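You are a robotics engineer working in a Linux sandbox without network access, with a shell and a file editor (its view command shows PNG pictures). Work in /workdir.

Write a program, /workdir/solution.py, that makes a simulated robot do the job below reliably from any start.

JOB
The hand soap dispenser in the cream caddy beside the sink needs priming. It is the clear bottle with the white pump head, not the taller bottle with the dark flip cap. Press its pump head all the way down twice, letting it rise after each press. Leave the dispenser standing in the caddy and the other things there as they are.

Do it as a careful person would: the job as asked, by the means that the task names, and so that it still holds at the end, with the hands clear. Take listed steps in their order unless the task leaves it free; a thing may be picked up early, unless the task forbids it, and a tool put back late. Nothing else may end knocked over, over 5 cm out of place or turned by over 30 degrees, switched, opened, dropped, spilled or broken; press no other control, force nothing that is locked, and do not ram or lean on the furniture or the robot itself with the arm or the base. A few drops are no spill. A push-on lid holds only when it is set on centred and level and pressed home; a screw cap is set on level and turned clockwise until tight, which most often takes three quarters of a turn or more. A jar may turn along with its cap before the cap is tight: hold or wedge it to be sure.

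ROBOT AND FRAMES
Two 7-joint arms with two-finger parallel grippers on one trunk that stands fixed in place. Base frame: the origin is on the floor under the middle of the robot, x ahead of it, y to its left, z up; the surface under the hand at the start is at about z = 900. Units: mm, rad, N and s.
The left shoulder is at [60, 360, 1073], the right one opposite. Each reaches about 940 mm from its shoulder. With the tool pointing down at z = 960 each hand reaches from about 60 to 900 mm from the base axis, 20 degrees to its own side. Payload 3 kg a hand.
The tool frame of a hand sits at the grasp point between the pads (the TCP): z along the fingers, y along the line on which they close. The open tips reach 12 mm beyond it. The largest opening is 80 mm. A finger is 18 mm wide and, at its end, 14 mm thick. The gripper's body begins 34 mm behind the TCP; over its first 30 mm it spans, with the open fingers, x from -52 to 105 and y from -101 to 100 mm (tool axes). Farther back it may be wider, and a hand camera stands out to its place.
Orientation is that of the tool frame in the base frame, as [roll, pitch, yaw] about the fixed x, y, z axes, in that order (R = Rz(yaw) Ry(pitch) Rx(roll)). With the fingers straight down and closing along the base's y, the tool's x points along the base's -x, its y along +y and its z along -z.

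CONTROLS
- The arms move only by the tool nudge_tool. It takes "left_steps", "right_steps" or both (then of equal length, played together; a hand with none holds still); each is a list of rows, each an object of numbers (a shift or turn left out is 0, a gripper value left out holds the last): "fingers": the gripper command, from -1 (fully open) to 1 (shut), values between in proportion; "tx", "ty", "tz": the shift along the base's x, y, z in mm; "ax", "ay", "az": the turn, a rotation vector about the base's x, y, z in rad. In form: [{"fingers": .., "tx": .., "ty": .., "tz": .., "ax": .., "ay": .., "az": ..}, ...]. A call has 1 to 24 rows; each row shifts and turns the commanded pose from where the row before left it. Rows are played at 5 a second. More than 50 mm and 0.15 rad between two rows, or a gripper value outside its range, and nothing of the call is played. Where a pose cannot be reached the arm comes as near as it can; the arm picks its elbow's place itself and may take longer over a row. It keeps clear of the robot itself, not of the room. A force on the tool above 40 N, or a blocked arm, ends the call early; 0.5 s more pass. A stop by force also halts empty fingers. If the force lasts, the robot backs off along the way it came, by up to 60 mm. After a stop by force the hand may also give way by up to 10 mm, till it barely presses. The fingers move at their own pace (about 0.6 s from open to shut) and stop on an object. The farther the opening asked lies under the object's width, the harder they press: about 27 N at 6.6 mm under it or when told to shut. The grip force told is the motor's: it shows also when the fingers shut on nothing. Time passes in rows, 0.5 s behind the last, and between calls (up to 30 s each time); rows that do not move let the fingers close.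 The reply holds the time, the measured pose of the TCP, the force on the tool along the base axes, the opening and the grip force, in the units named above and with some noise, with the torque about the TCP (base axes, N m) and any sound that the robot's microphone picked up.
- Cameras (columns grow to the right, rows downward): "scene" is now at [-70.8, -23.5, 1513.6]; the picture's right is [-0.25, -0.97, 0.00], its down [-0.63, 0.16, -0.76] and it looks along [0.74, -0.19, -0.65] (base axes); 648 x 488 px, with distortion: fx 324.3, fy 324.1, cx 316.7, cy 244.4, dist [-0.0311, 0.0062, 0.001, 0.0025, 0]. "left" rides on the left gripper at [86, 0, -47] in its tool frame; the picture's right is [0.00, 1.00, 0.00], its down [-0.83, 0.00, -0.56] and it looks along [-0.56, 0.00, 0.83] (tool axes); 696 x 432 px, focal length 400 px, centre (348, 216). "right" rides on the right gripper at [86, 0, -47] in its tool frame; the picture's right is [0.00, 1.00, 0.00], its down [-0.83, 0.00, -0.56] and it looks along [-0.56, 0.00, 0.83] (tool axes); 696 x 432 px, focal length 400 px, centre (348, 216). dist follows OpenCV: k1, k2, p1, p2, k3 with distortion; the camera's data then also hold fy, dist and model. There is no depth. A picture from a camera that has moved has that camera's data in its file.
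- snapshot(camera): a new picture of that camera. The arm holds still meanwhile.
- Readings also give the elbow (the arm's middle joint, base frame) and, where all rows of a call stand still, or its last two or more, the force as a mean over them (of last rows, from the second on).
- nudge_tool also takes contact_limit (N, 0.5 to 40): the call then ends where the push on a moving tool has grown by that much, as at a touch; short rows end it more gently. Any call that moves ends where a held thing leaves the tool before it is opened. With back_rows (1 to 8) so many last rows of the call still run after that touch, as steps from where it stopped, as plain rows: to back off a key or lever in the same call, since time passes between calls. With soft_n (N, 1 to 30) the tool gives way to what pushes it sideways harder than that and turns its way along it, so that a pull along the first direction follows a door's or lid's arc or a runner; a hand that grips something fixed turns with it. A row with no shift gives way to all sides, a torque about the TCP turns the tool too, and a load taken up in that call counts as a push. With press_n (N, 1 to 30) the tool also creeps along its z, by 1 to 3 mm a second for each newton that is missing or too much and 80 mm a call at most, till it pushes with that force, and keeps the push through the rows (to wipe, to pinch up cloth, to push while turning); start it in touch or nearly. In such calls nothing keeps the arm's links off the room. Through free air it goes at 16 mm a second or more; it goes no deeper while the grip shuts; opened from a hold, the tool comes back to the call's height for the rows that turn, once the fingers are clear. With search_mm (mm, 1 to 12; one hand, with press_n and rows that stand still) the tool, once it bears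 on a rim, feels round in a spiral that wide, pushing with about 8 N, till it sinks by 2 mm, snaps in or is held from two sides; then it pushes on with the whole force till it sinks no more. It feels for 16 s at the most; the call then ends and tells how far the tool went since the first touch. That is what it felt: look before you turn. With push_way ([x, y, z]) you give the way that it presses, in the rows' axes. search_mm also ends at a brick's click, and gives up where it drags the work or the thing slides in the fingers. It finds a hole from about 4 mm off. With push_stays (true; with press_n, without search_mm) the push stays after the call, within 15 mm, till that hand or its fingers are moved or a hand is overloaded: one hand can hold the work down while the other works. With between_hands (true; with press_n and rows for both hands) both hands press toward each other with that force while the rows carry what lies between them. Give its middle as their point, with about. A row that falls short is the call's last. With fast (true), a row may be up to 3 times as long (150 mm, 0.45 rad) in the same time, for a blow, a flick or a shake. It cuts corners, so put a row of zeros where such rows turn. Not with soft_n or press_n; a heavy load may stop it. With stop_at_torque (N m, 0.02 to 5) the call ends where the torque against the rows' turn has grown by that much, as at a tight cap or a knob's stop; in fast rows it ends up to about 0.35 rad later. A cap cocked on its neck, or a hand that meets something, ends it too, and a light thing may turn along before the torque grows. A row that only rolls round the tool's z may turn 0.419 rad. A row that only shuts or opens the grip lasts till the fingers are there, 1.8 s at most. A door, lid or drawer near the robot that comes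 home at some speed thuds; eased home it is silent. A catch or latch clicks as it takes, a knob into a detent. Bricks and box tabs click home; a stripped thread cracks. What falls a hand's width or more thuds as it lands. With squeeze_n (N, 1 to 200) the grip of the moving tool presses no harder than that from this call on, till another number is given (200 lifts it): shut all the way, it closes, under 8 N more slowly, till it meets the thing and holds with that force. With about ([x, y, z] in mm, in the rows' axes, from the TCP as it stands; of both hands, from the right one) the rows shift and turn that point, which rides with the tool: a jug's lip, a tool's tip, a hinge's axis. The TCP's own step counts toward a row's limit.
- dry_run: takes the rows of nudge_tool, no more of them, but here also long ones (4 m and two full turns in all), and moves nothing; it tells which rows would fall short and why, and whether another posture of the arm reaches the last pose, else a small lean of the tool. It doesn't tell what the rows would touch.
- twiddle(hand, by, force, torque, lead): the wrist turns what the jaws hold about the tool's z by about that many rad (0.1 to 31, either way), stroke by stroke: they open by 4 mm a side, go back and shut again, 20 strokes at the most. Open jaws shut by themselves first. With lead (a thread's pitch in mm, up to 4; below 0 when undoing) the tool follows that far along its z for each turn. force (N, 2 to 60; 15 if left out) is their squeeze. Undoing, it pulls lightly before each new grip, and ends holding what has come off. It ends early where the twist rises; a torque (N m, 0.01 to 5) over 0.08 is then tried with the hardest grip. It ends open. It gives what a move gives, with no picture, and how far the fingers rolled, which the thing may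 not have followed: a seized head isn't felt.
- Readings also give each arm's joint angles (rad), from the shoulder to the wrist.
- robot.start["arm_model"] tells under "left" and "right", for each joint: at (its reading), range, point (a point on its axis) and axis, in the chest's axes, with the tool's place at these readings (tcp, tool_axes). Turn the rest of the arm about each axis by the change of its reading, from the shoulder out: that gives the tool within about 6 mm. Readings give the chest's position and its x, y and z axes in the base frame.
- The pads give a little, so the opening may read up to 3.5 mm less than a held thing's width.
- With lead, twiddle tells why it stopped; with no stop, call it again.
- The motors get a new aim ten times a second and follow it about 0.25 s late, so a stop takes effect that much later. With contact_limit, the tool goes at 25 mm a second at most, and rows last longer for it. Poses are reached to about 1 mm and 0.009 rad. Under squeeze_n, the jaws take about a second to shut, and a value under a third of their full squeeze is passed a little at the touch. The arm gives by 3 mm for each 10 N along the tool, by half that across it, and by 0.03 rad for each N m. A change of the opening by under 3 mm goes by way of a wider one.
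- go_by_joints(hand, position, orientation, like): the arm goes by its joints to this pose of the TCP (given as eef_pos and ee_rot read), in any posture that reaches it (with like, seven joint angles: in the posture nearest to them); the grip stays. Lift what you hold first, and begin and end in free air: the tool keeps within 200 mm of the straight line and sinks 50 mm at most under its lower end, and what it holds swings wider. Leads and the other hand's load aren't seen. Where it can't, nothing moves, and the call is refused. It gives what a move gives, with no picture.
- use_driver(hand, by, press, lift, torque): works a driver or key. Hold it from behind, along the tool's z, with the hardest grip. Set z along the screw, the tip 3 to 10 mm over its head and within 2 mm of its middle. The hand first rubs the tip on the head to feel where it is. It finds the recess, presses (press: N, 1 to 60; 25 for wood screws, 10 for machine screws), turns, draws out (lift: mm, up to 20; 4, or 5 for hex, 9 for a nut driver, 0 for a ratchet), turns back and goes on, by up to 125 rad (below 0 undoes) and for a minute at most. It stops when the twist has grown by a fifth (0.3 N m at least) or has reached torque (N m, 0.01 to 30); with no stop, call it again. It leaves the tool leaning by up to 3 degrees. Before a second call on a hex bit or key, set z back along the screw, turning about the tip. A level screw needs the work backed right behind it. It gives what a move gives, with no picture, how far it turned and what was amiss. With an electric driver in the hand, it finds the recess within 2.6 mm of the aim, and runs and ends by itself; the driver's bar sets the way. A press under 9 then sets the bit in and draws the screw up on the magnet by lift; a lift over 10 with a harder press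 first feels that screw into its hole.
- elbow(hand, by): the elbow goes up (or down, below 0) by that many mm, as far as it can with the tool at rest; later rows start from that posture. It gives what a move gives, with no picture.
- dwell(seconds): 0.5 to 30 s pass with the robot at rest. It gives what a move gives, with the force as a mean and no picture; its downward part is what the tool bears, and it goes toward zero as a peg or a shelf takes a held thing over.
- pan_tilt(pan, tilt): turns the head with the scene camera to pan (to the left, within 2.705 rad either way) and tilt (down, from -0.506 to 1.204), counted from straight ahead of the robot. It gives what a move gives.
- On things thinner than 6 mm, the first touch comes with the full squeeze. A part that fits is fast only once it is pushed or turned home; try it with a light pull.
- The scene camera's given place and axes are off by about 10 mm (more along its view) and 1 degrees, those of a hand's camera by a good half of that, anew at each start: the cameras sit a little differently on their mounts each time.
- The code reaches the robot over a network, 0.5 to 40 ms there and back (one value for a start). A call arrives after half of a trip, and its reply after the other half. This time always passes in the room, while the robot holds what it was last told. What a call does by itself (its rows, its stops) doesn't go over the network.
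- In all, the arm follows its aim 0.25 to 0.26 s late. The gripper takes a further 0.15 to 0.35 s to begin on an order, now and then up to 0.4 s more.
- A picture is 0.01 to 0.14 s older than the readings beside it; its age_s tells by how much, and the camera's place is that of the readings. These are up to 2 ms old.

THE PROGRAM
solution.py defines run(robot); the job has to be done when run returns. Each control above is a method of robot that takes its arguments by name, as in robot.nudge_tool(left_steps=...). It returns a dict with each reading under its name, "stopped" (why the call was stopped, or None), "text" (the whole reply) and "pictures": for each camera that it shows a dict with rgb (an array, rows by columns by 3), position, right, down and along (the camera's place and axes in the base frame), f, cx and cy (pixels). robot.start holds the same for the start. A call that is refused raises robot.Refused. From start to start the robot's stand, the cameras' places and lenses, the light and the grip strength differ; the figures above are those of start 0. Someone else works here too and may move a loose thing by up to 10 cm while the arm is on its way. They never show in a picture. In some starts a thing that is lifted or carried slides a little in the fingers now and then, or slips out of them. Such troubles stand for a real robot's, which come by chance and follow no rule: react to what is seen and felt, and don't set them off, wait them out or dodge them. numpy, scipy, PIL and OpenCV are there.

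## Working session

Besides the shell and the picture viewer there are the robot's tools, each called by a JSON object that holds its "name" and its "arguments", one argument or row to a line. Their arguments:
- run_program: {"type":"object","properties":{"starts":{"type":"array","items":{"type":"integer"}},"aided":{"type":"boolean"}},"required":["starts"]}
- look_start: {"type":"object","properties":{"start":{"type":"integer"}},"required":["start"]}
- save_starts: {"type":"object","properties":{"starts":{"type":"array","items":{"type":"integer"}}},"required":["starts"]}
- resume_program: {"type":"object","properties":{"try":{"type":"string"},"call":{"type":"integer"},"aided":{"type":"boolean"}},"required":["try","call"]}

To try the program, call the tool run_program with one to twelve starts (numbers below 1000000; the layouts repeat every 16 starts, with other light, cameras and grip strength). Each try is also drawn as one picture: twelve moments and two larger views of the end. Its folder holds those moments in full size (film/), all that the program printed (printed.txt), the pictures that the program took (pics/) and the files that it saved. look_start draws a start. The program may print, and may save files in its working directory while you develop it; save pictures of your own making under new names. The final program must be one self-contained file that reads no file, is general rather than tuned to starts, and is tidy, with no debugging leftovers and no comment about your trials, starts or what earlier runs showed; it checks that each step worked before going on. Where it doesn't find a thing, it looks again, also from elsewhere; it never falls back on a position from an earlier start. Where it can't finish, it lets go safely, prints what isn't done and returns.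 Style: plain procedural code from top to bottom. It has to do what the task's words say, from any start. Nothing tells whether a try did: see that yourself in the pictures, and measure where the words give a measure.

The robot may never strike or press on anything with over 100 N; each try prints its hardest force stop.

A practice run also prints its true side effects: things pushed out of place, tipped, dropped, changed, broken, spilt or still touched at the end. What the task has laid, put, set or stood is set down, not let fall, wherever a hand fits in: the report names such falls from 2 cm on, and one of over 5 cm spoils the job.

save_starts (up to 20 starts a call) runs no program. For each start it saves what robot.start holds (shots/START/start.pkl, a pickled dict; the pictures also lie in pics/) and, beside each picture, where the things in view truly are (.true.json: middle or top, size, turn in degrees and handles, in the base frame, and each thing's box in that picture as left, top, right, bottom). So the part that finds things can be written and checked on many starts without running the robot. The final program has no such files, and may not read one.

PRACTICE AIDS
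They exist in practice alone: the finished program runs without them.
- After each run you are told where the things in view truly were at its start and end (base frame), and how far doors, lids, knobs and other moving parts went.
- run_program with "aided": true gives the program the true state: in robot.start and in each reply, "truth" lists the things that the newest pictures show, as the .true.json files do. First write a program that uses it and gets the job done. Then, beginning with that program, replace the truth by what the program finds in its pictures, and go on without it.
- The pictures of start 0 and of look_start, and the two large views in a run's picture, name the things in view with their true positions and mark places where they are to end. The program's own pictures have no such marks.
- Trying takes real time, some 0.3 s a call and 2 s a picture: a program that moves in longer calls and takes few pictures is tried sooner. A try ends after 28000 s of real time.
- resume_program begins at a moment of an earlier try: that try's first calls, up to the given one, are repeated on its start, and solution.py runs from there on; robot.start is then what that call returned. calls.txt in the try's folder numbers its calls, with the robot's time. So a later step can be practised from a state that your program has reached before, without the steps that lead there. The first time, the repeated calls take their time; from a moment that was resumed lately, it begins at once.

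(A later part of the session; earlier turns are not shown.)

View /workdir/dev/m_scene.png

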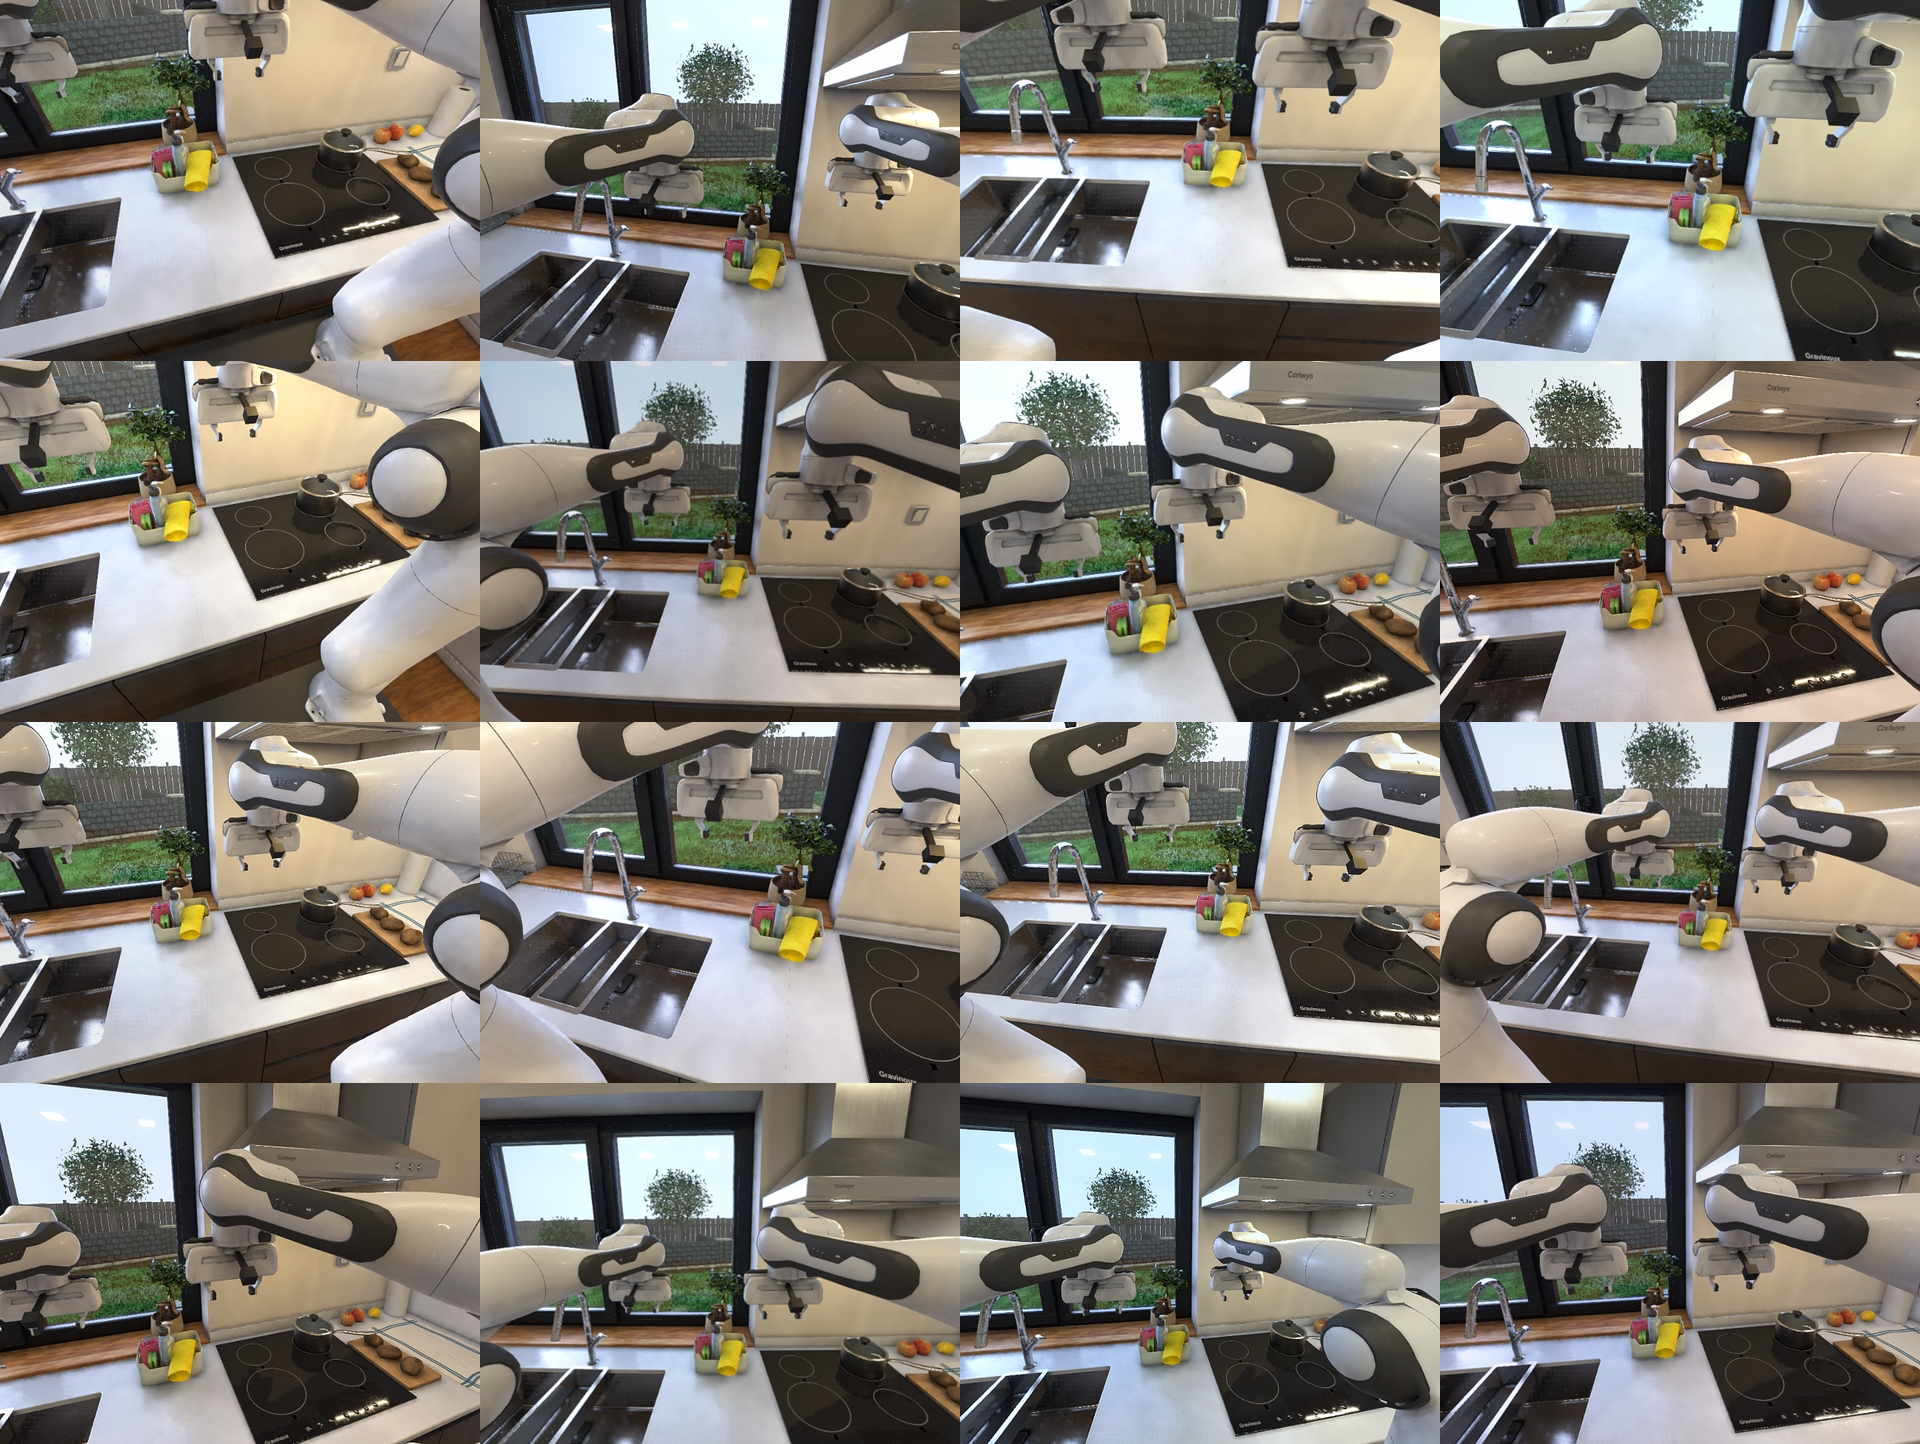

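View /workdir/dev/m_right.png

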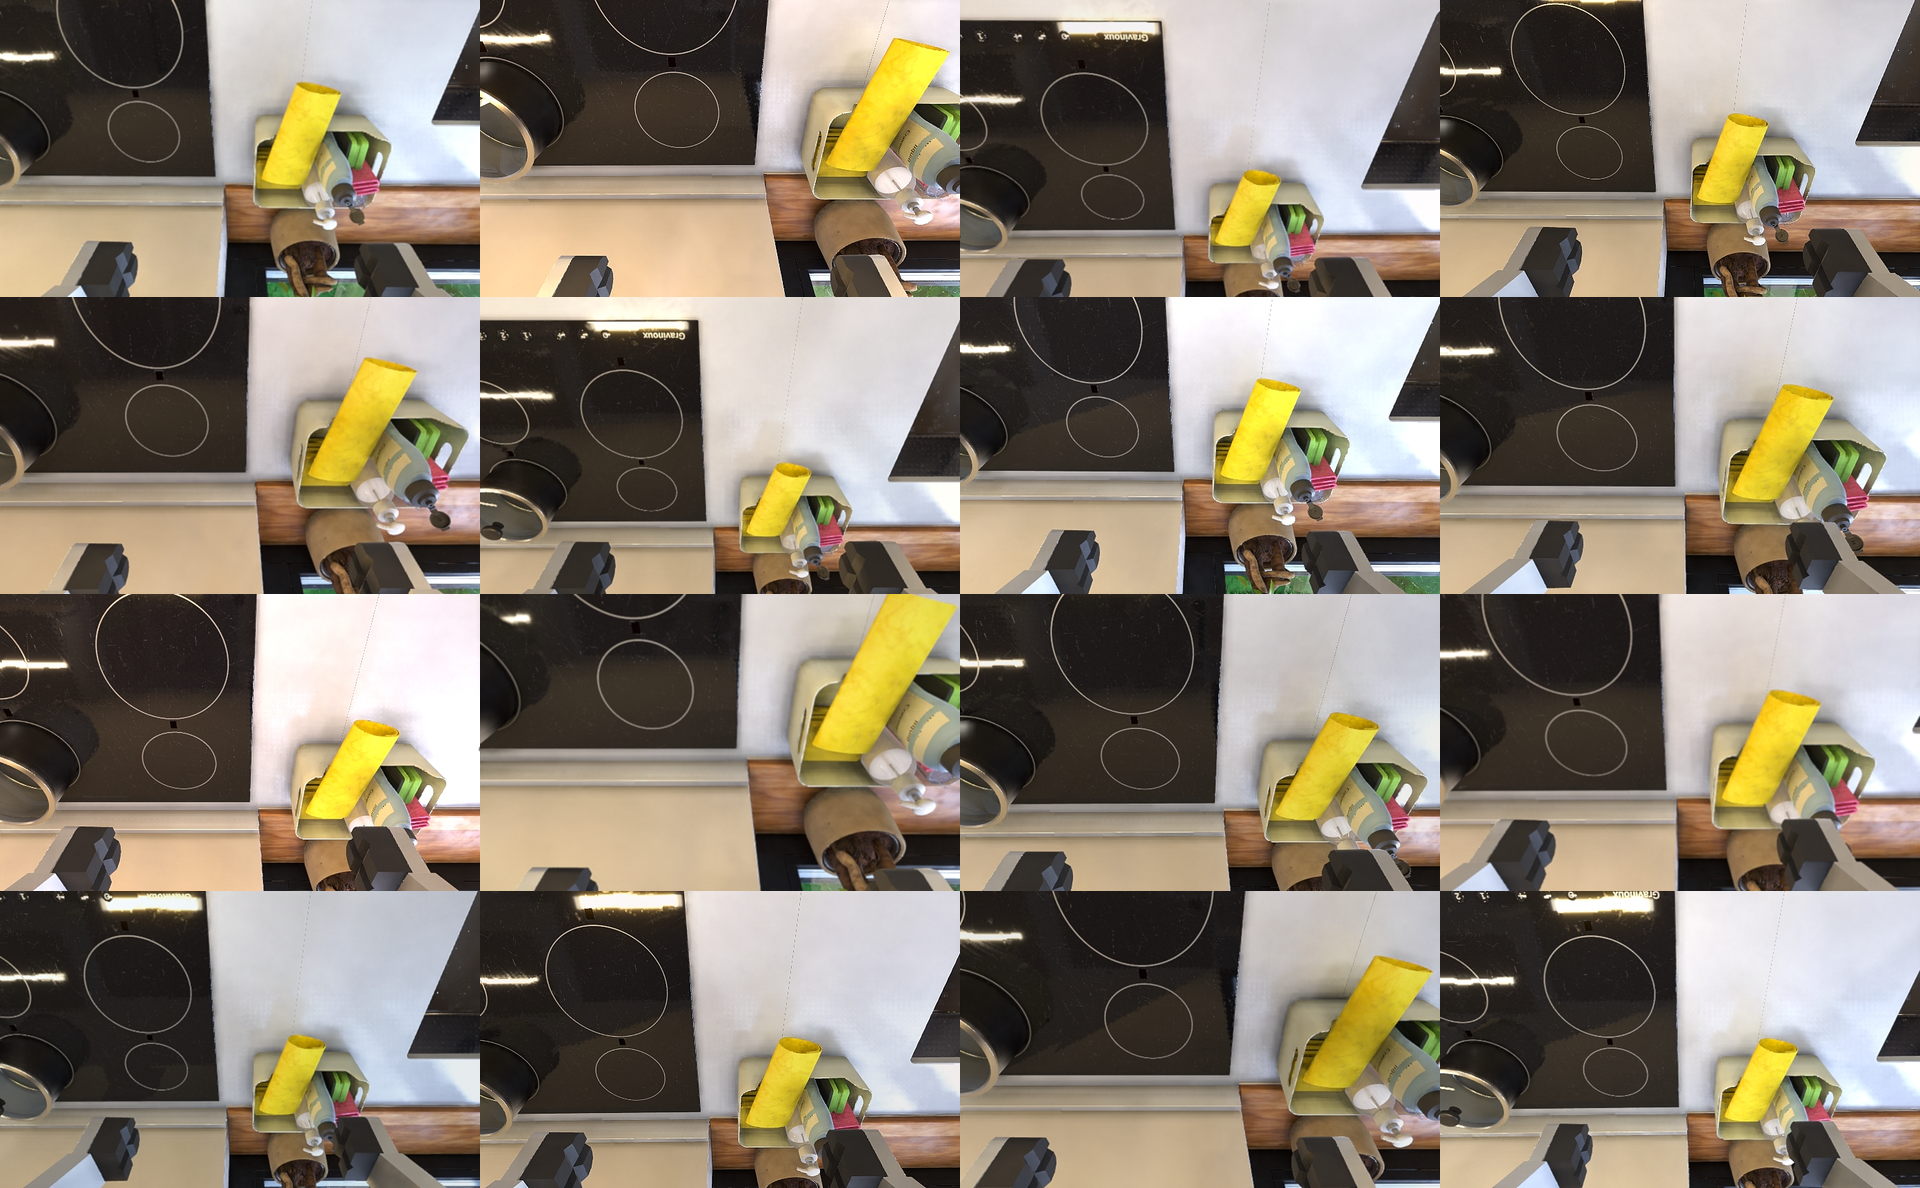

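```bash
cd /workdir; python3 -c "
import pickle,numpy as np
from PIL import Image
def c(s,cam,box,k):
    i=Image.fromarray(pickle.load(open(f'shots/{s}/start.pkl','rb'))['pictures'][cam]['rgb']).crop(box)
    return i.resize((i.width*k,i.height*k),Image.BICUBIC)
o=Image.new('RGB',(1800,1000))
o.paste(c(3,'scene',(290,120,430,350),4),(0,0))
o.paste(c(1,'right',(500,150,696,400),4),(580,0))
o.paste(c(9,'scene',(350,110,490,340),3),(1380,0))
o.save('dev/a.png')
"
python3 - <<'E'
import json,glob
seen={}
for s in range(16):
    for f in glob.glob(f'/workdir/shots/{s}/pics/*.true.json'):
        t=json.load(open(f))['things']
        px=[o for o in t if o['name']=='hand soap pump']
        for o in t:
            if o['name'] not in seen: seen[o['name']]=(s,o)
for n,v in seen.items(): print(v)
E
```

```text
(0, {'name': 'hand soap pump', 'centre': [748.0, -11.0, 1082.0], 'handles': [[749.0, -8.0, 1087.0]], 'moves': 'slides', 'axis': [0.0, 0.0, -1.0], 'now': -0.0, 'shut_open': [0.0, 11.0], 'box': [235, 176, 250, 185]})
(0, {'name': 'tap spout', 'centre': [625.0, 603.0, 1206.0], 'handles': [[533.0, 603.0, 1197.0]], 'moves': 'turns', 'axis': [0.0, 0.0, 1.0], 'pivot': [697.0, 603.0, 1066.0], 'now': 0.0, 'shut_open': [0.0, 50.0]})
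(0, {'name': 'flip cap', 'centre': [695.0, 17.0, 1113.0], 'handles': [[703.0, 23.0, 1121.0]], 'moves': 'turns', 'axis': [-0.62, 0.78, 0.0], 'pivot': [685.0, 8.0, 1106.0], 'now': 138.0, 'shut_open': [0.0, 150.0], 'box': [224, 174, 234, 185]})
(0, {'name': 'tap lever', 'centre': [695.0, 531.0, 1042.0], 'handles': [[693.0, 526.0, 1041.0]], 'moves': 'turns', 'axis': [-1.0, 0.0, 0.0], 'pivot': [697.0, 546.0, 1043.0], 'now': -0.0, 'shut_open': [0.0, 50.0], 'box': [16, 230, 30, 235]})
(0, {'name': 'tap heat knob', 'centre': [697.0, 550.0, 1039.0], 'handles': [[697.0, 551.0, 1039.0]], 'moves': 'turns', 'axis': [0.0, -0.69, 0.72], 'pivot': [697.0, 558.0, 1031.0], 'now': 0.0, 'shut_open': [0.0, 70.0], 'box': [6, 227, 23, 241]})
(0, {'name': 'cleaning cloth', 'centre': [631.0, -54.0, 992.0], 'corners': [[735.0, -36.0, 988.0], [543.0, -2.0, 985.0], [527.0, -76.0, 998.0], [716.0, -123.0, 997.0]], 'top_z': 1015.0, 'box': [249, 203, 286, 259]})
(0, {'name': 'sponge cloth', 'centre': [721.0, 60.0, 963.0], 'corners': [[744.0, 30.0, 1022.0], [723.0, 96.0, 1022.0], [701.0, 88.0, 1022.0], [711.0, 26.0, 1022.0]], 'top_z': 1023.0, 'box': [205, 200, 239, 240]})
(0, {'name': 'washing-up liquid bottle', 'centre': [674.0, 0.0, 1005.0], 'size': [74.0, 44.0, 204.0], 'yaw': 0.0, 'tilt': 0, 'foot_top_z': [903.0, 1107.0], 'box': [231, 183, 252, 239]})
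(0, {'name': 'scouring sponge', 'centre': [664.0, 46.0, 951.0], 'corners': [[696.0, 29.0, 916.0], [695.0, 63.0, 985.0], [634.0, 63.0, 983.0], [633.0, 29.0, 917.0]], 'top_z': 998.0, 'box': [219, 218, 237, 241]})
(8, {'name': 'hob power key', 'centre': [395.0, -388.0, 906.0], 'handles': [[395.0, -388.0, 908.0]], 'moves': 'slides', 'axis': [0.0, 0.0, -1.0], 'now': -0.0, 'shut_open': [0.0, 2.0], 'box': [406, 348, 414, 354]})
(8, {'name': 'hob minus key', 'centre': [395.0, -428.0, 906.0], 'handles': [[395.0, -428.0, 908.0]], 'moves': 'slides', 'axis': [0.0, 0.0, -1.0], 'now': -0.0, 'shut_open': [0.0, 2.0], 'box': [420, 345, 428, 351]})
(9, {'name': 'bonsai crown', 'centre': [923.0, -55.0, 1229.0], 'moves': 'turns', 'axis': [0.0, -1.0, 0.0], 'pivot': [922.0, -40.0, 1152.0], 'now': -0.0, 'shut_open': [0.0, 8.0], 'box': [401, 119, 484, 202]})
(9, {'name': 'hand soap bottle', 'centre': [749.0, -8.0, 984.0], 'size': [60.0, 60.0, 163.0], 'yaw': -90.0, 'tilt': 0, 'foot_top_z': [903.0, 1066.0], 'box': [395, 234, 422, 283]})
(9, {'name': 'sink caddy', 'centre': [705.0, -17.0, 952.0], 'size': [243.0, 169.0, 105.0], 'yaw': -90.0, 'tilt': 0, 'foot_top_z': [900.0, 1005.0], 'box': [362, 243, 465, 322]})
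(11, {'name': 'small glass bottle', 'centre': [859.0, 67.0, 966.0], 'size': [44.0, 44.0, 127.0], 'yaw': -90.0, 'tilt': 0, 'foot_top_z': [903.0, 1030.0], 'box': [329, 251, 339, 258]})
```

View /workdir/dev/a.png

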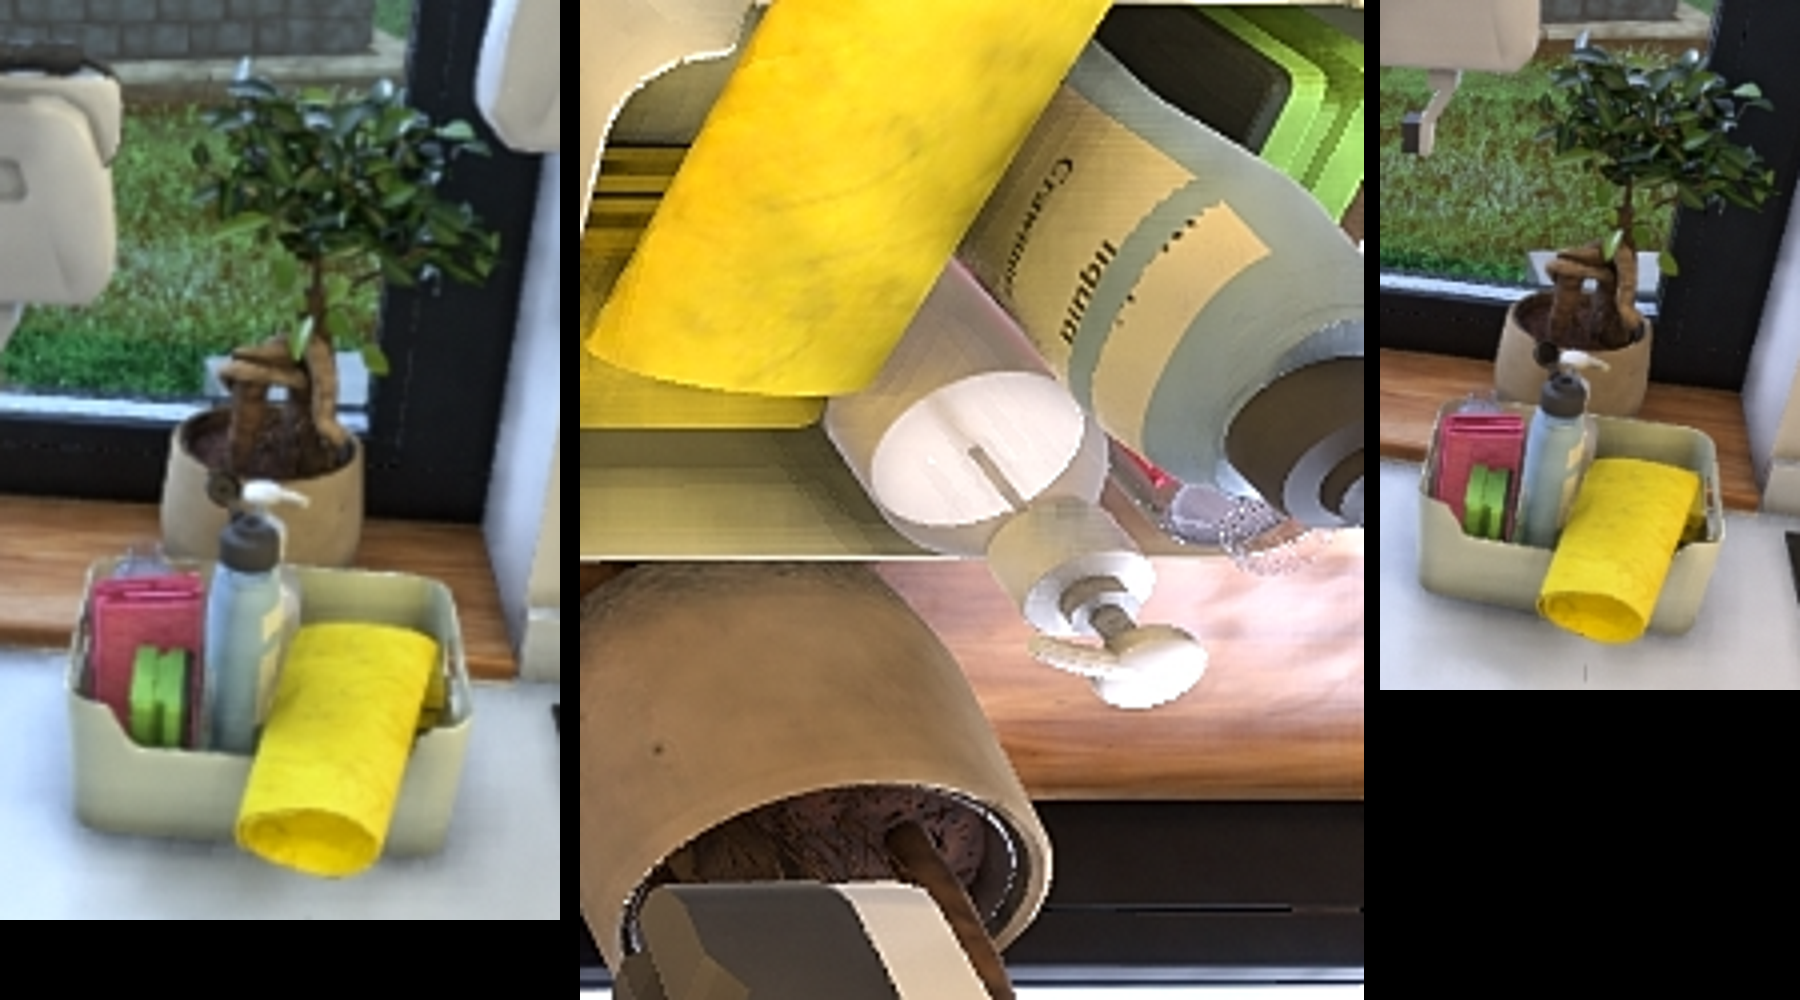

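```bash
cd /workdir; cat > dev/kin.py <<'E'
import pickle,numpy as np
from scipy.spatial.transform import Rotation as Rot
from scipy.optimize import least_squares
d=pickle.load(open('/workdir/shots/0/start.pkl','rb'))
M=d['arm_model']['right']; chest=np.array(d['chest position'])
def fk(q,M=M):
    R=np.eye(3);t=np.zeros(3);pts=[]
    for i in range(7):
        p=np.array(M['point'][i]);a=np.array(M['axis'][i]);a/=np.linalg.norm(a)
        pts.append(R@p+t+chest)
        Ri=Rot.from_rotvec(a*(q[i]-M['at'][i])).as_matrix()
        t=R@(p-Ri@p)+t;R=R@Ri
    return R@np.array(M['tcp'])+t+chest,R@np.array(M['tool_axes']).T,pts
def ori(az,tilt,roll):
    return (Rot.from_euler('z',az,degrees=True)*Rot.from_euler('y',180-tilt,degrees=True)*Rot.from_euler('z',roll,degrees=True)).as_matrix()
lo,hi=np.array(M['range']).T
def ik(p,R,q0=None):
    q0=np.array(M['at']) if q0 is None else q0
    def r(q):
        a,b,_=fk(q);return np.r_[a-p,200*Rot.from_matrix(b@R.T).as_rotvec(),0.5*(q-q0)]
    s=least_squares(r,q0,bounds=(lo,hi))
    return s.x,np.linalg.norm(s.fun[:6])
if __name__=='__main__':
    np.set_printoptions(precision=2,suppress=True,linewidth=200)
    print(ori(0,0,0), ori(0,45,0))
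    for x in (749,849,900):
      for az in (20,45,60,80):
        for tilt in (20,35,45,60):
            R=ori(az,tilt,0);q,e=ik(np.array([x,-8,1085])-12*R[:,2],R)
            print(x,az,tilt,round(e,1),q,fk(q)[2][4].round(),fk(q)[2][3].round())
E
python3 dev/kin.py
python3 - <<'E'
import pickle
for s in range(16):
    d=pickle.load(open(f'/workdir/shots/{s}/start.pkl','rb'))
    import numpy as np
    from scipy.spatial.transform import Rotation as Rot
    p=d['pictures']['right'];R=Rot.from_euler('xyz',d['right_ee_rot']).as_matrix()
    sc=d['pictures']['scene']
    print(s,(R.T@(p['position']-d['right_eef_pos'])).round(1),(R.T@p['along']).round(3),(R.T@p['right']).round(3),p['f'],p['cx'],p['cy'],p['rgb'].shape,p.get('dist'),'|',sc['f'],sc['rgb'].shape,sc['position'],d['right_joint angles'])
E
```

```text
[[-1.  0.  0.]
 [ 0.  1.  0.]
 [-0.  0. -1.]] [[-0.71  0.    0.71]
 [ 0.    1.    0.  ]
 [-0.71  0.   -0.71]]
749 20 20 0.0 [ 0.35  0.52  0.17  1.39 -0.16  0.9   0.21] [ 609.  -79. 1261.] [ 268. -269. 1307.]
749 20 35 0.0 [ 0.35  0.41  0.14  1.67 -0.27  0.47  0.32] [ 576. -100. 1216.] [ 245. -280. 1330.]
749 20 45 0.0 [ 0.42  0.39  0.03  1.78 -0.41  0.2   0.47] [ 565. -117. 1184.] [ 239. -277. 1334.]
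749 20 60 0.0 [ 0.1   0.46  0.32  1.67 -1.73  0.11  1.63] [ 603. -154. 1199.] [ 266. -313. 1322.]
749 45 20 0.0 [ 0.24  0.54  0.27  1.37 -0.04  0.92 -0.31] [ 621.  -98. 1262.] [ 278. -283. 1304.]
749 45 35 0.0 [ 0.13  0.44  0.38  1.65  0.09  0.5  -0.43] [ 588. -117. 1219.] [ 259. -304. 1326.]
749 45 45 0.0 [-0.07  0.46  0.61  1.77  0.11  0.24 -0.5 ] [ 571. -127. 1185.] [ 265. -328. 1326.]
749 45 60 0.0 [ 0.23  0.43  0.35  1.71  1.45  0.13 -1.69] [ 557.  -77. 1203.] [ 250. -287. 1329.]
749 60 20 0.0 [ 0.19  0.57  0.33  1.31  0.02  0.99 -0.61] [ 634. -106. 1266.] [ 287. -289. 1296.]
749 60 35 0.0 [ 0.05  0.49  0.45  1.57  0.25  0.64 -0.81] [ 606. -128. 1229.] [ 271. -313. 1318.]
749 60 45 0.0 [-0.11  0.49  0.64  1.68  0.41  0.44 -0.99] [ 591. -135. 1206.] [ 272. -334. 1320.]
749 60 60 0.0 [ 0.1   0.43  0.39  1.7   1.27  0.42 -1.7 ] [ 582. -124. 1205.] [ 257. -308. 1328.]
749 80 20 0.0 [ 0.15  0.65  0.39  1.17  0.05  1.14 -0.97] [ 656. -115. 1274.] [ 305. -292. 1277.]
749 80 35 0.0 [ 0.01  0.58  0.49  1.39  0.32  0.9  -1.17] [ 642. -145. 1245.] [ 294. -319. 1297.]
749 80 45 0.0 [-0.06  0.56  0.54  1.49  0.54  0.8  -1.36] [ 635. -158. 1227.] [ 291. -332. 1302.]
749 80 60 0.0 [-0.04  0.54  0.47  1.56  1.01  0.79 -1.73] [ 632. -173. 1206.] [ 287. -332. 1306.]
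849 20 20 8.3 [ 0.43  1.06 -0.03  0.47  0.    1.24  0.07] [ 694.  -72. 1255.] [ 348. -229. 1156.]
849 20 35 0.0 [ 0.35  0.75  0.12  1.12 -0.19  0.67  0.17] [ 669.  -89. 1215.] [ 316. -257. 1248.]
849 20 45 0.0 [ 0.35  0.69  0.09  1.31 -0.25  0.36  0.25] [ 654. -102. 1180.] [ 306. -262. 1265.]
849 20 60 0.0 [ 0.51  0.7  -0.16  1.46 -0.22 -0.06  0.33] [ 641. -114. 1122.] [ 297. -241. 1263.]
849 45 20 11.7 [ 0.35  1.06  0.14  0.47  0.    1.25 -0.39] [ 704.  -97. 1255.] [ 353. -241. 1156.]
849 45 35 0.0 [ 0.19  0.8   0.32  1.06  0.02  0.75 -0.44] [ 687. -116. 1219.] [ 331. -280. 1237.]
849 45 45 0.0 [ 0.08  0.75  0.46  1.26  0.06  0.46 -0.52] [ 670. -125. 1186.] [ 326. -302. 1253.]
849 45 60 0.0 [-0.19  0.88  0.83  1.42 -0.22  0.1  -0.48] [ 659. -141. 1127.] [ 346. -355. 1231.]
849 60 20 18.3 [ 0.31  1.07  0.24  0.47  0.    1.27 -0.66] [ 710. -110. 1254.] [ 355. -247. 1155.]
849 60 35 0.0 [ 0.16  0.89  0.38  0.89  0.11  0.92 -0.76] [ 708. -132. 1228.] [ 345. -283. 1212.]
849 60 45 0.0 [ 0.03  0.83  0.52  1.12  0.22  0.67 -0.89] [ 693. -142. 1201.] [ 339. -309. 1235.]
849 60 60 0.0 [-0.25  0.94  0.94  1.32  0.14  0.36 -1.04] [ 677. -154. 1156.] [ 352. -365. 1219.]
849 80 20 31.5 [ 0.26  1.07  0.33  0.47  0.    1.32 -1.  ] [ 715. -124. 1254.] [ 357. -253. 1155.]
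849 80 35 11.2 [ 0.15  1.13  0.58  0.47  0.01  1.25 -1.06] [ 731. -155. 1233.] [ 365. -267. 1146.]
849 80 45 0.0 [ 0.12  1.09  0.51  0.57  0.26  1.16 -1.18] [ 738. -170. 1216.] [ 367. -283. 1155.]
849 80 60 0.0 [-0.05  0.99  0.65  0.93  0.52  0.91 -1.42] [ 729. -186. 1183.] [ 362. -325. 1193.]
900 20 20 41.5 [ 0.41  1.09 -0.02  0.47  0.    1.09  0.05] [ 706.  -86. 1231.] [ 353. -236. 1145.]
900 20 35 6.0 [ 0.41  1.12 -0.04  0.47 -0.    0.92  0.06] [ 710.  -83. 1210.] [ 355. -234. 1135.]
900 20 45 0.0 [ 0.35  0.92  0.09  0.91 -0.18  0.53  0.14] [ 701.  -94. 1178.] [ 341. -250. 1198.]
900 20 60 0.0 [ 0.39  0.88 -0.01  1.14 -0.25  0.08  0.27] [ 690. -109. 1121.] [ 334. -250. 1212.]
900 45 20 45.3 [ 0.33  1.1   0.15  0.47  0.    1.11 -0.41] [ 715. -108. 1232.] [ 357. -246. 1145.]
900 45 35 12.6 [ 0.28  1.13  0.28  0.47  0.    0.96 -0.46] [ 724. -118. 1210.] [ 361. -250. 1135.]
900 45 45 0.0 [ 0.2   1.01  0.36  0.77  0.07  0.68 -0.54] [ 721. -123. 1187.] [ 357. -271. 1176.]
900 45 60 0.0 [-0.02  1.    0.7   1.08 -0.    0.26 -0.67] [ 703. -128. 1135.] [ 361. -313. 1191.]
900 60 20 51.9 [ 0.29  1.1   0.24  0.47  0.    1.14 -0.68] [ 719. -120. 1232.] [ 359. -251. 1145.]
900 60 35 24.0 [ 0.21  1.14  0.44  0.47  0.    1.02 -0.74] [ 730. -138. 1211.] [ 364. -259. 1136.]
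900 60 45 7.4 [ 0.16  1.19  0.58  0.47  0.01  0.93 -0.82] [ 737. -148. 1193.] [ 367. -264. 1127.]
900 60 60 0.0 [ 0.01  1.06  0.67  0.87  0.33  0.58 -1.11] [ 727. -150. 1160.] [ 366. -305. 1172.]
900 80 20 64.8 [ 0.25  1.1   0.33  0.47  0.01  1.19 -1.02] [ 723. -132. 1234.] [ 361. -257. 1146.]
900 80 35 46.0 [ 0.15  1.16  0.58  0.47  0.01  1.11 -1.08] [ 737. -159. 1213.] [ 367. -269. 1136.]
900 80 45 35.0 [ 0.09  1.21  0.75  0.47  0.01  1.07 -1.14] [ 744. -175. 1194.] [ 371. -276. 1128.]
900 80 60 21.5 [ 0.02  1.31  1.01  0.47  0.01  1.   -1.25] [ 754. -192. 1161.] [ 375. -284. 1113.]
0 [ 86.    0.4 -48.3] [-0.562  0.     0.827] [0. 1. 0.] 400.2 348.0 216.0 (432, 696, 3) None | 324.3 (488, 648, 3) [ -70.8  -23.5 1513.6] [0.262, -0.25, 0.161, 1.576, 0.04, 1.812, 0.428]
1 [ 85.5  -1.1 -48.4] [-0.56   0.     0.828] [0.001 1.    0.   ] 400.2 348.0 216.0 (432, 696, 3) None | 310.5 (488, 648, 3) [ -57.9   18.3 1554.7] [0.073, -0.037, 0.052, 1.506, 0.002, 1.672, 0.126]
2 [ 85.3  -0.2 -48.3] [-0.562  0.001  0.827] [-0.001  1.    -0.002] 400.2 348.0 216.0 (432, 696, 3) None | 352.4 (488, 648, 3) [ -64.8    5.5 1520.5] [0.291, -0.483, 0.168, 1.794, 0.08, 1.824, 0.461]
3 [ 85.3   0.2 -48.2] [-0.562 -0.002  0.827] [-0.002  1.     0.001] 400.2 348.0 216.0 (432, 696, 3) None | 352.3 (488, 648, 3) [ -60.4   10.4 1534.1] [0.337, -0.419, 0.161, 1.698, 0.068, 1.857, 0.503]
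4 [ 85.    0.3 -48.5] [-0.561 -0.001  0.828] [-0.     1.     0.001] 400.2 348.0 216.0 (432, 696, 3) None | 333.5 (488, 648, 3) [ -72.8  -29.5 1513.1] [0.148, -0.113, 0.082, 1.602, 0.009, 1.653, 0.23]
5 [ 86.1   0.7 -48.2] [-0.562 -0.     0.827] [0.001 1.    0.001] 400.2 348.0 216.0 (432, 696, 3) None | 280.0 (488, 648, 3) [ -58.3    3.6 1541. ] [0.291, -0.506, 0.141, 1.773, 0.072, 1.868, 0.436]
6 [ 86.    0.6 -48.3] [-0.563  0.001  0.827] [ 0.002  1.    -0.   ] 400.2 348.0 216.0 (432, 696, 3) None | 337.5 (488, 648, 3) [ -60.4  -27.6 1549.3] [0.258, -0.276, 0.152, 1.625, 0.042, 1.791, 0.414]
7 [ 86.8   0.1 -48.3] [-0.561 -0.001  0.828] [0.    1.    0.001] 400.2 348.0 216.0 (432, 696, 3) None | 310.8 (488, 648, 3) [ -59.3  -22.9 1549.4] [0.173, -0.211, 0.12, 1.749, 0.024, 1.602, 0.291]
8 [ 86.6   0.4 -48.1] [-0.563 -0.002  0.826] [-0.002  1.     0.002] 400.2 348.0 216.0 (432, 696, 3) None | 312.3 (488, 648, 3) [ -63.8  -25.2 1531.8] [0.126, -0.312, 0.098, 1.819, 0.03, 1.635, 0.222]
9 [ 86.    0.9 -48.4] [-0.563 -0.001  0.826] [-0.002  1.     0.   ] 400.2 348.0 216.0 (432, 696, 3) None | 342.4 (488, 648, 3) [ -65.2   26.9 1528.6] [0.122, -0.075, 0.091, 1.609, 0.007, 1.607, 0.213]
10 [ 85.    0.  -48.2] [-0.562  0.001  0.827] [-0.     1.    -0.001] 400.2 348.0 216.0 (432, 696, 3) None | 290.7 (488, 648, 3) [ -62.5   10.3 1527.6] [0.103, -0.4, 0.106, 1.923, 0.042, 1.616, 0.202]
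11 [ 86.9  -0.5 -48.1] [-0.562 -0.     0.827] [-0.001  1.    -0.   ] 400.2 348.0 216.0 (432, 696, 3) None | 292.0 (488, 648, 3) [ -60.2   12.2 1535.7] [0.222, -0.101, 0.086, 1.642, 0.009, 1.6, 0.307]
12 [ 84.3  -0.3 -44.9] [-0.563  0.003  0.826] [ 0.002  1.    -0.003] 400.2 348.0 216.0 (432, 696, 3) None | 304.1 (488, 648, 3) [ -61.7  -34.6 1559.7] [0.34, -0.482, 0.133, 1.789, 0.065, 1.827, 0.475]
13 [ 86.4   0.3 -48. ] [-0.563 -0.003  0.826] [-0.002  1.     0.002] 400.2 348.0 216.0 (432, 696, 3) None | 278.0 (488, 648, 3) [-5.6000e+01 -3.0000e-01  1.5653e+03] [0.243, -0.337, 0.152, 1.78, 0.051, 1.695, 0.393]
14 [ 85.   -0.  -48.5] [-0.562 -0.002  0.827] [0.001 1.    0.002] 400.2 348.0 216.0 (432, 696, 3) None | 259.5 (488, 648, 3) [ -58.1  -21.1 1565.5] [0.089, -0.014, 0.033, 1.571, 0.0, 1.585, 0.122]
15 [ 86.3   0.1 -48. ] [-0.562 -0.001  0.827] [-0.001  1.     0.   ] 400.2 348.0 216.0 (432, 696, 3) None | 293.6 (488, 648, 3) [ -56.9  -12.2 1556.6] [0.157, -0.408, 0.154, 1.789, 0.061, 1.756, 0.309]
```

```bash
cd /workdir; cat > solution.py <<'E'
import numpy as np, pickle
from scipy.spatial.transform import Rotation as Rot

CAM = np.array([86.0, 0, -47]); ALONG = np.array([-0.562, 0, 0.827])

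def ori(az, tilt, roll=0):
    return (Rot.from_euler('z', az, degrees=True) * Rot.from_euler('y', 180 - tilt, degrees=True) * Rot.from_euler('z', roll, degrees=True)).as_matrix()

def pose(r, h):
    return np.array(r[h + '_eef_pos']), Rot.from_euler('xyz', r[h + '_ee_rot']).as_matrix()

def move(robot, r, h, p, R, fingers=None, step=40, **kw):
    p0, R0 = pose(r, h)
    w = Rot.from_matrix(R @ R0.T).as_rotvec(); d = p - p0
    n = int(max(1, np.ceil(np.linalg.norm(d) / step), np.ceil(np.linalg.norm(w) / 0.12)))
    row = dict(zip(['tx', 'ty', 'tz', 'ax', 'ay', 'az'], map(float, np.r_[d, w] / n)))
    if fingers is not None: row['fingers'] = fingers
    while n > 0:
        k = min(n, 24); n -= k
        r = robot.nudge_tool(**{h + '_steps': [row] * k}, **kw)
    q, Q = pose(r, h)
    print(h, 'err', (q - p).round(1), np.linalg.norm(Rot.from_matrix(Q @ R.T).as_rotvec()).round(3), r['stopped'], r[h + '_joint angles'], list(r.get('pictures', {})), r['t'])
    return r

def run(robot):
    r = robot.start
    P = np.array([o for o in r['truth']['things'] if o['name'] == 'hand soap pump'][0]['handles'][0]) if isinstance(r['truth'], dict) else np.array([o for o in r['truth'] if o['name'] == 'hand soap pump'][0]['handles'][0])
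    log = []
    def snap(c):
        s = robot.snapshot(camera=c); log.append(s); return s
    r = move(robot, r, 'left', np.array([520, 330, 1250.]), ori(-40, 30))
    for i, (az, tilt, D) in enumerate([(0, 0, 330), (20, 0, 240), (20, 20, 240), (45, 20, 240), (70, 20, 240), (70, 45, 240), (45, 45, 240), (20, 45, 260), (45, 45, 190)]):
        R = ori(az, tilt)
        r = move(robot, r, 'right', P - R @ (D * ALONG + CAM), R, fingers=1 if i > 0 else -1)
        if i == 0: print(r['text']); print(r.keys())
        r = snap('right')
        if i in (1, 4, 6, 8): snap('left')
    snap('scene')
    pickle.dump(log, open('log.pkl', 'wb'))
E
```

```text
(no output)
```

{"name": "run_program", "arguments": {
  "starts": [0],
  "aided": true
}}

```text
start 0: the program crashed; ended at 4 s after 3 calls; force stops 0; side effects: none; picture: runs/002_start0/film.png
truly, at the start (base frame, mm): hand soap pump middle [748.0, -11.0, 1082.0], slid to -0.0 (shut 0.0, open 11.0); tap spout middle [625.0, 603.0, 1206.0], turned to 0.0 degrees (shut 0.0, open 50.0); flip cap middle [695.0, 17.0, 1113.0], turned to 138.0 degrees (shut 0.0, open 150.0); tap lever middle [695.0, 531.0, 1042.0], turned to -0.0 degrees (shut 0.0, open 50.0); tap heat knob middle [697.0, 550.0, 1039.0], turned to 0.0 degrees (shut 0.0, open 70.0); cleaning cloth middle [631.0, -54.0, 992.0]; sponge cloth middle [721.0, 60.0, 963.0]; washing-up liquid bottle middle [674.0, 0.0, 1005.0], turned 0.0 degrees; scouring sponge middle [664.0, 46.0, 951.0]
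truly, at the end (base frame, mm): hand soap pump middle [748.0, -11.0, 1082.0], slid to -0.0 (shut 0.0, open 11.0); flip cap middle [695.0, 17.0, 1113.0], turned to 138.0 degrees (shut 0.0, open 150.0); tap spout middle [625.0, 603.0, 1206.0], turned to 0.0 degrees (shut 0.0, open 50.0); bonsai crown middle [923.0, -54.0, 1229.0], turned to -0.0 degrees (shut 0.0, open 8.0); cleaning cloth middle [631.0, -54.0, 992.0]; washing-up liquid bottle middle [674.0, 0.0, 1005.0], turned 0.0 degrees; tap lever middle [695.0, 531.0, 1042.0], turned to -0.0 degrees (shut 0.0, open 50.0); tap heat knob middle [697.0, 550.0, 1039.0], turned to 0.0 degrees (shut 0.0, open 70.0); hand soap bottle middle [749.0, -8.0, 984.0], turned -90.0 degrees; scouring sponge middle [664.0, 46.0, 951.0]; scouring sponge middle [732.0, -85.0, 958.0]; sponge cloth middle [721.0, 60.0, 963.0]; small glass bottle middle [759.0, 67.0, 966.0], turned -90.0 degrees; sink caddy middle [705.0, -17.0, 952.0], turned -90.0 degrees; potted bonsai middle [924.0, -13.0, 1044.0], turned -90.0 degrees
truly, parts that move: hand soap pump slides from 0 (shut) to 11 (open) mm: -0 at the start, -0 to -0 on the way, -0 at the end; tap spout turns from 0 (shut) to 50 (open) degrees: 0 at the start, 0 to 0 on the way, 0 at the end; flip cap turns from 0 (shut) to 150 (open) degrees: 138 at the start, 138 to 138 on the way, 138 at the end; tap lever turns from 0 (shut) to 50 (open) degrees: -0 at the start, -0 to -0 on the way, -0 at the end; tap heat knob turns from 0 (shut) to 70 (open) degrees: 0 at the start, 0 to 0 on the way, 0 at the end; bonsai crown turns from 0 (shut) to 8 (open) degrees: -0 at the start, -0 to -0 on the way, -0 at the end
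left err [0.9 0.4 0.5] 0.004 None [0.206, -0.555, -0.201, 2.292, 0.264, 0.997, -0.791] [] 2.2
right err [-31.7 -28.    8.7] 0.001 None [0.45, 0.649, 0.23, 0.442, -0.157, 2.059, 0.562] [] 4.2
t: 4.2
left_eef_pos: [520.9, 330.6, 1250.7]
left_ee_rot: [-3.14, 0.524, 2.443]
left_force: [1.1, -0.4, 0.2]
left_wrist_torque: [0.01, 0.01, -0.02]
left_finger_gap: 79.9
left_gripper_force: 0.0
left_joint angles: [0.204, -0.553, -0.201, 2.29, 0.262, 0.997, -0.785]
left_elbow: [-28.5, 395.8, 1383.4]
right_eef_pos: [617.8, -36.0, 1321.6]
right_ee_rot: [-3.141, 0.0, 3.141]
right_force: [0.1, 1.4, 0.1]
right_wrist_torque: [0.0, 0.02, 0.04]
right_finger_gap: 80.1
right_gripper_force: 0.1
right_joint angles: [0.45, 0.649, 0.23, 0.442, -0.157, 2.059, 0.562]
right_elbow: [282.0, -234.8, 1274.6]
right hand out of reach, approached as far as the arm can: row 6 (row 6: the arm is stretched; short by 6.0 mm and 0.0 rad)
right joints allow a turn about the tool's z of: [1.571, -4.189]
chest position: [0.2, 0.1, 1073.1]
chest axes: [[1.0, 0.0001, -0.0002], [-0.0001, 1.0, -0.0001], [0.0002, 0.0001, 1.0]]
head pan, tilt: [-0.248, 0.709]
dict_keys(['stopped', 'text', 't', 'left_eef_pos', 'left_ee_rot', 'left_force', 'left_wrist_torque', 'left_finger_gap', 'left_gripper_force', 'left_joint angles', 'left_elbow', 'right_eef_pos', 'right_ee_rot', 'right_force', 'right_wrist_torque', 'right_finger_gap', 'right_gripper_force', 'right_joint angles', 'right_elbow', 'right hand out of reach, approached as far as the arm can', "right joints allow a turn about the tool's z of", 'chest position', 'chest axes', 'head pan, tilt', 'truth', 'pictures'])
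Traceback (most recent call last):
  File "solution.py", line 34, in run
    r = move(robot, r, 'right', P - R @ (D * ALONG + CAM), R, fingers=1 if i > 0 else -1)
  File "solution.py", line 13, in move
    p0, R0 = pose(r, h)
             ~~~~^^^^^^
  File "solution.py", line 10, in pose
    return np.array(r[h + '_eef_pos']), Rot.from_euler('xyz', r[h + '_ee_rot']).as_matrix()
                    ~^^^^^^^^^^^^^^^^
KeyError: 'right_eef_pos'
```

```bash
cd /workdir; python3 - <<'E'
s=open('solution.py').read()
s=s.replace("s = robot.snapshot(camera=c); log.append(s); return s","s = robot.snapshot(camera=c); log.append((c, r, s)); return s")
s=s.replace("        r = snap('right')","        s = snap('right')\n        if i == 0: print(s.keys(), s['text'])")
s=s.replace("(0, 0, 330), (20, 0, 240), (20, 20, 240)","(10, 10, 330), (20, 10, 240), (20, 25, 240)")
open('solution.py','w').write(s)
E
```

```text
(no output)
```

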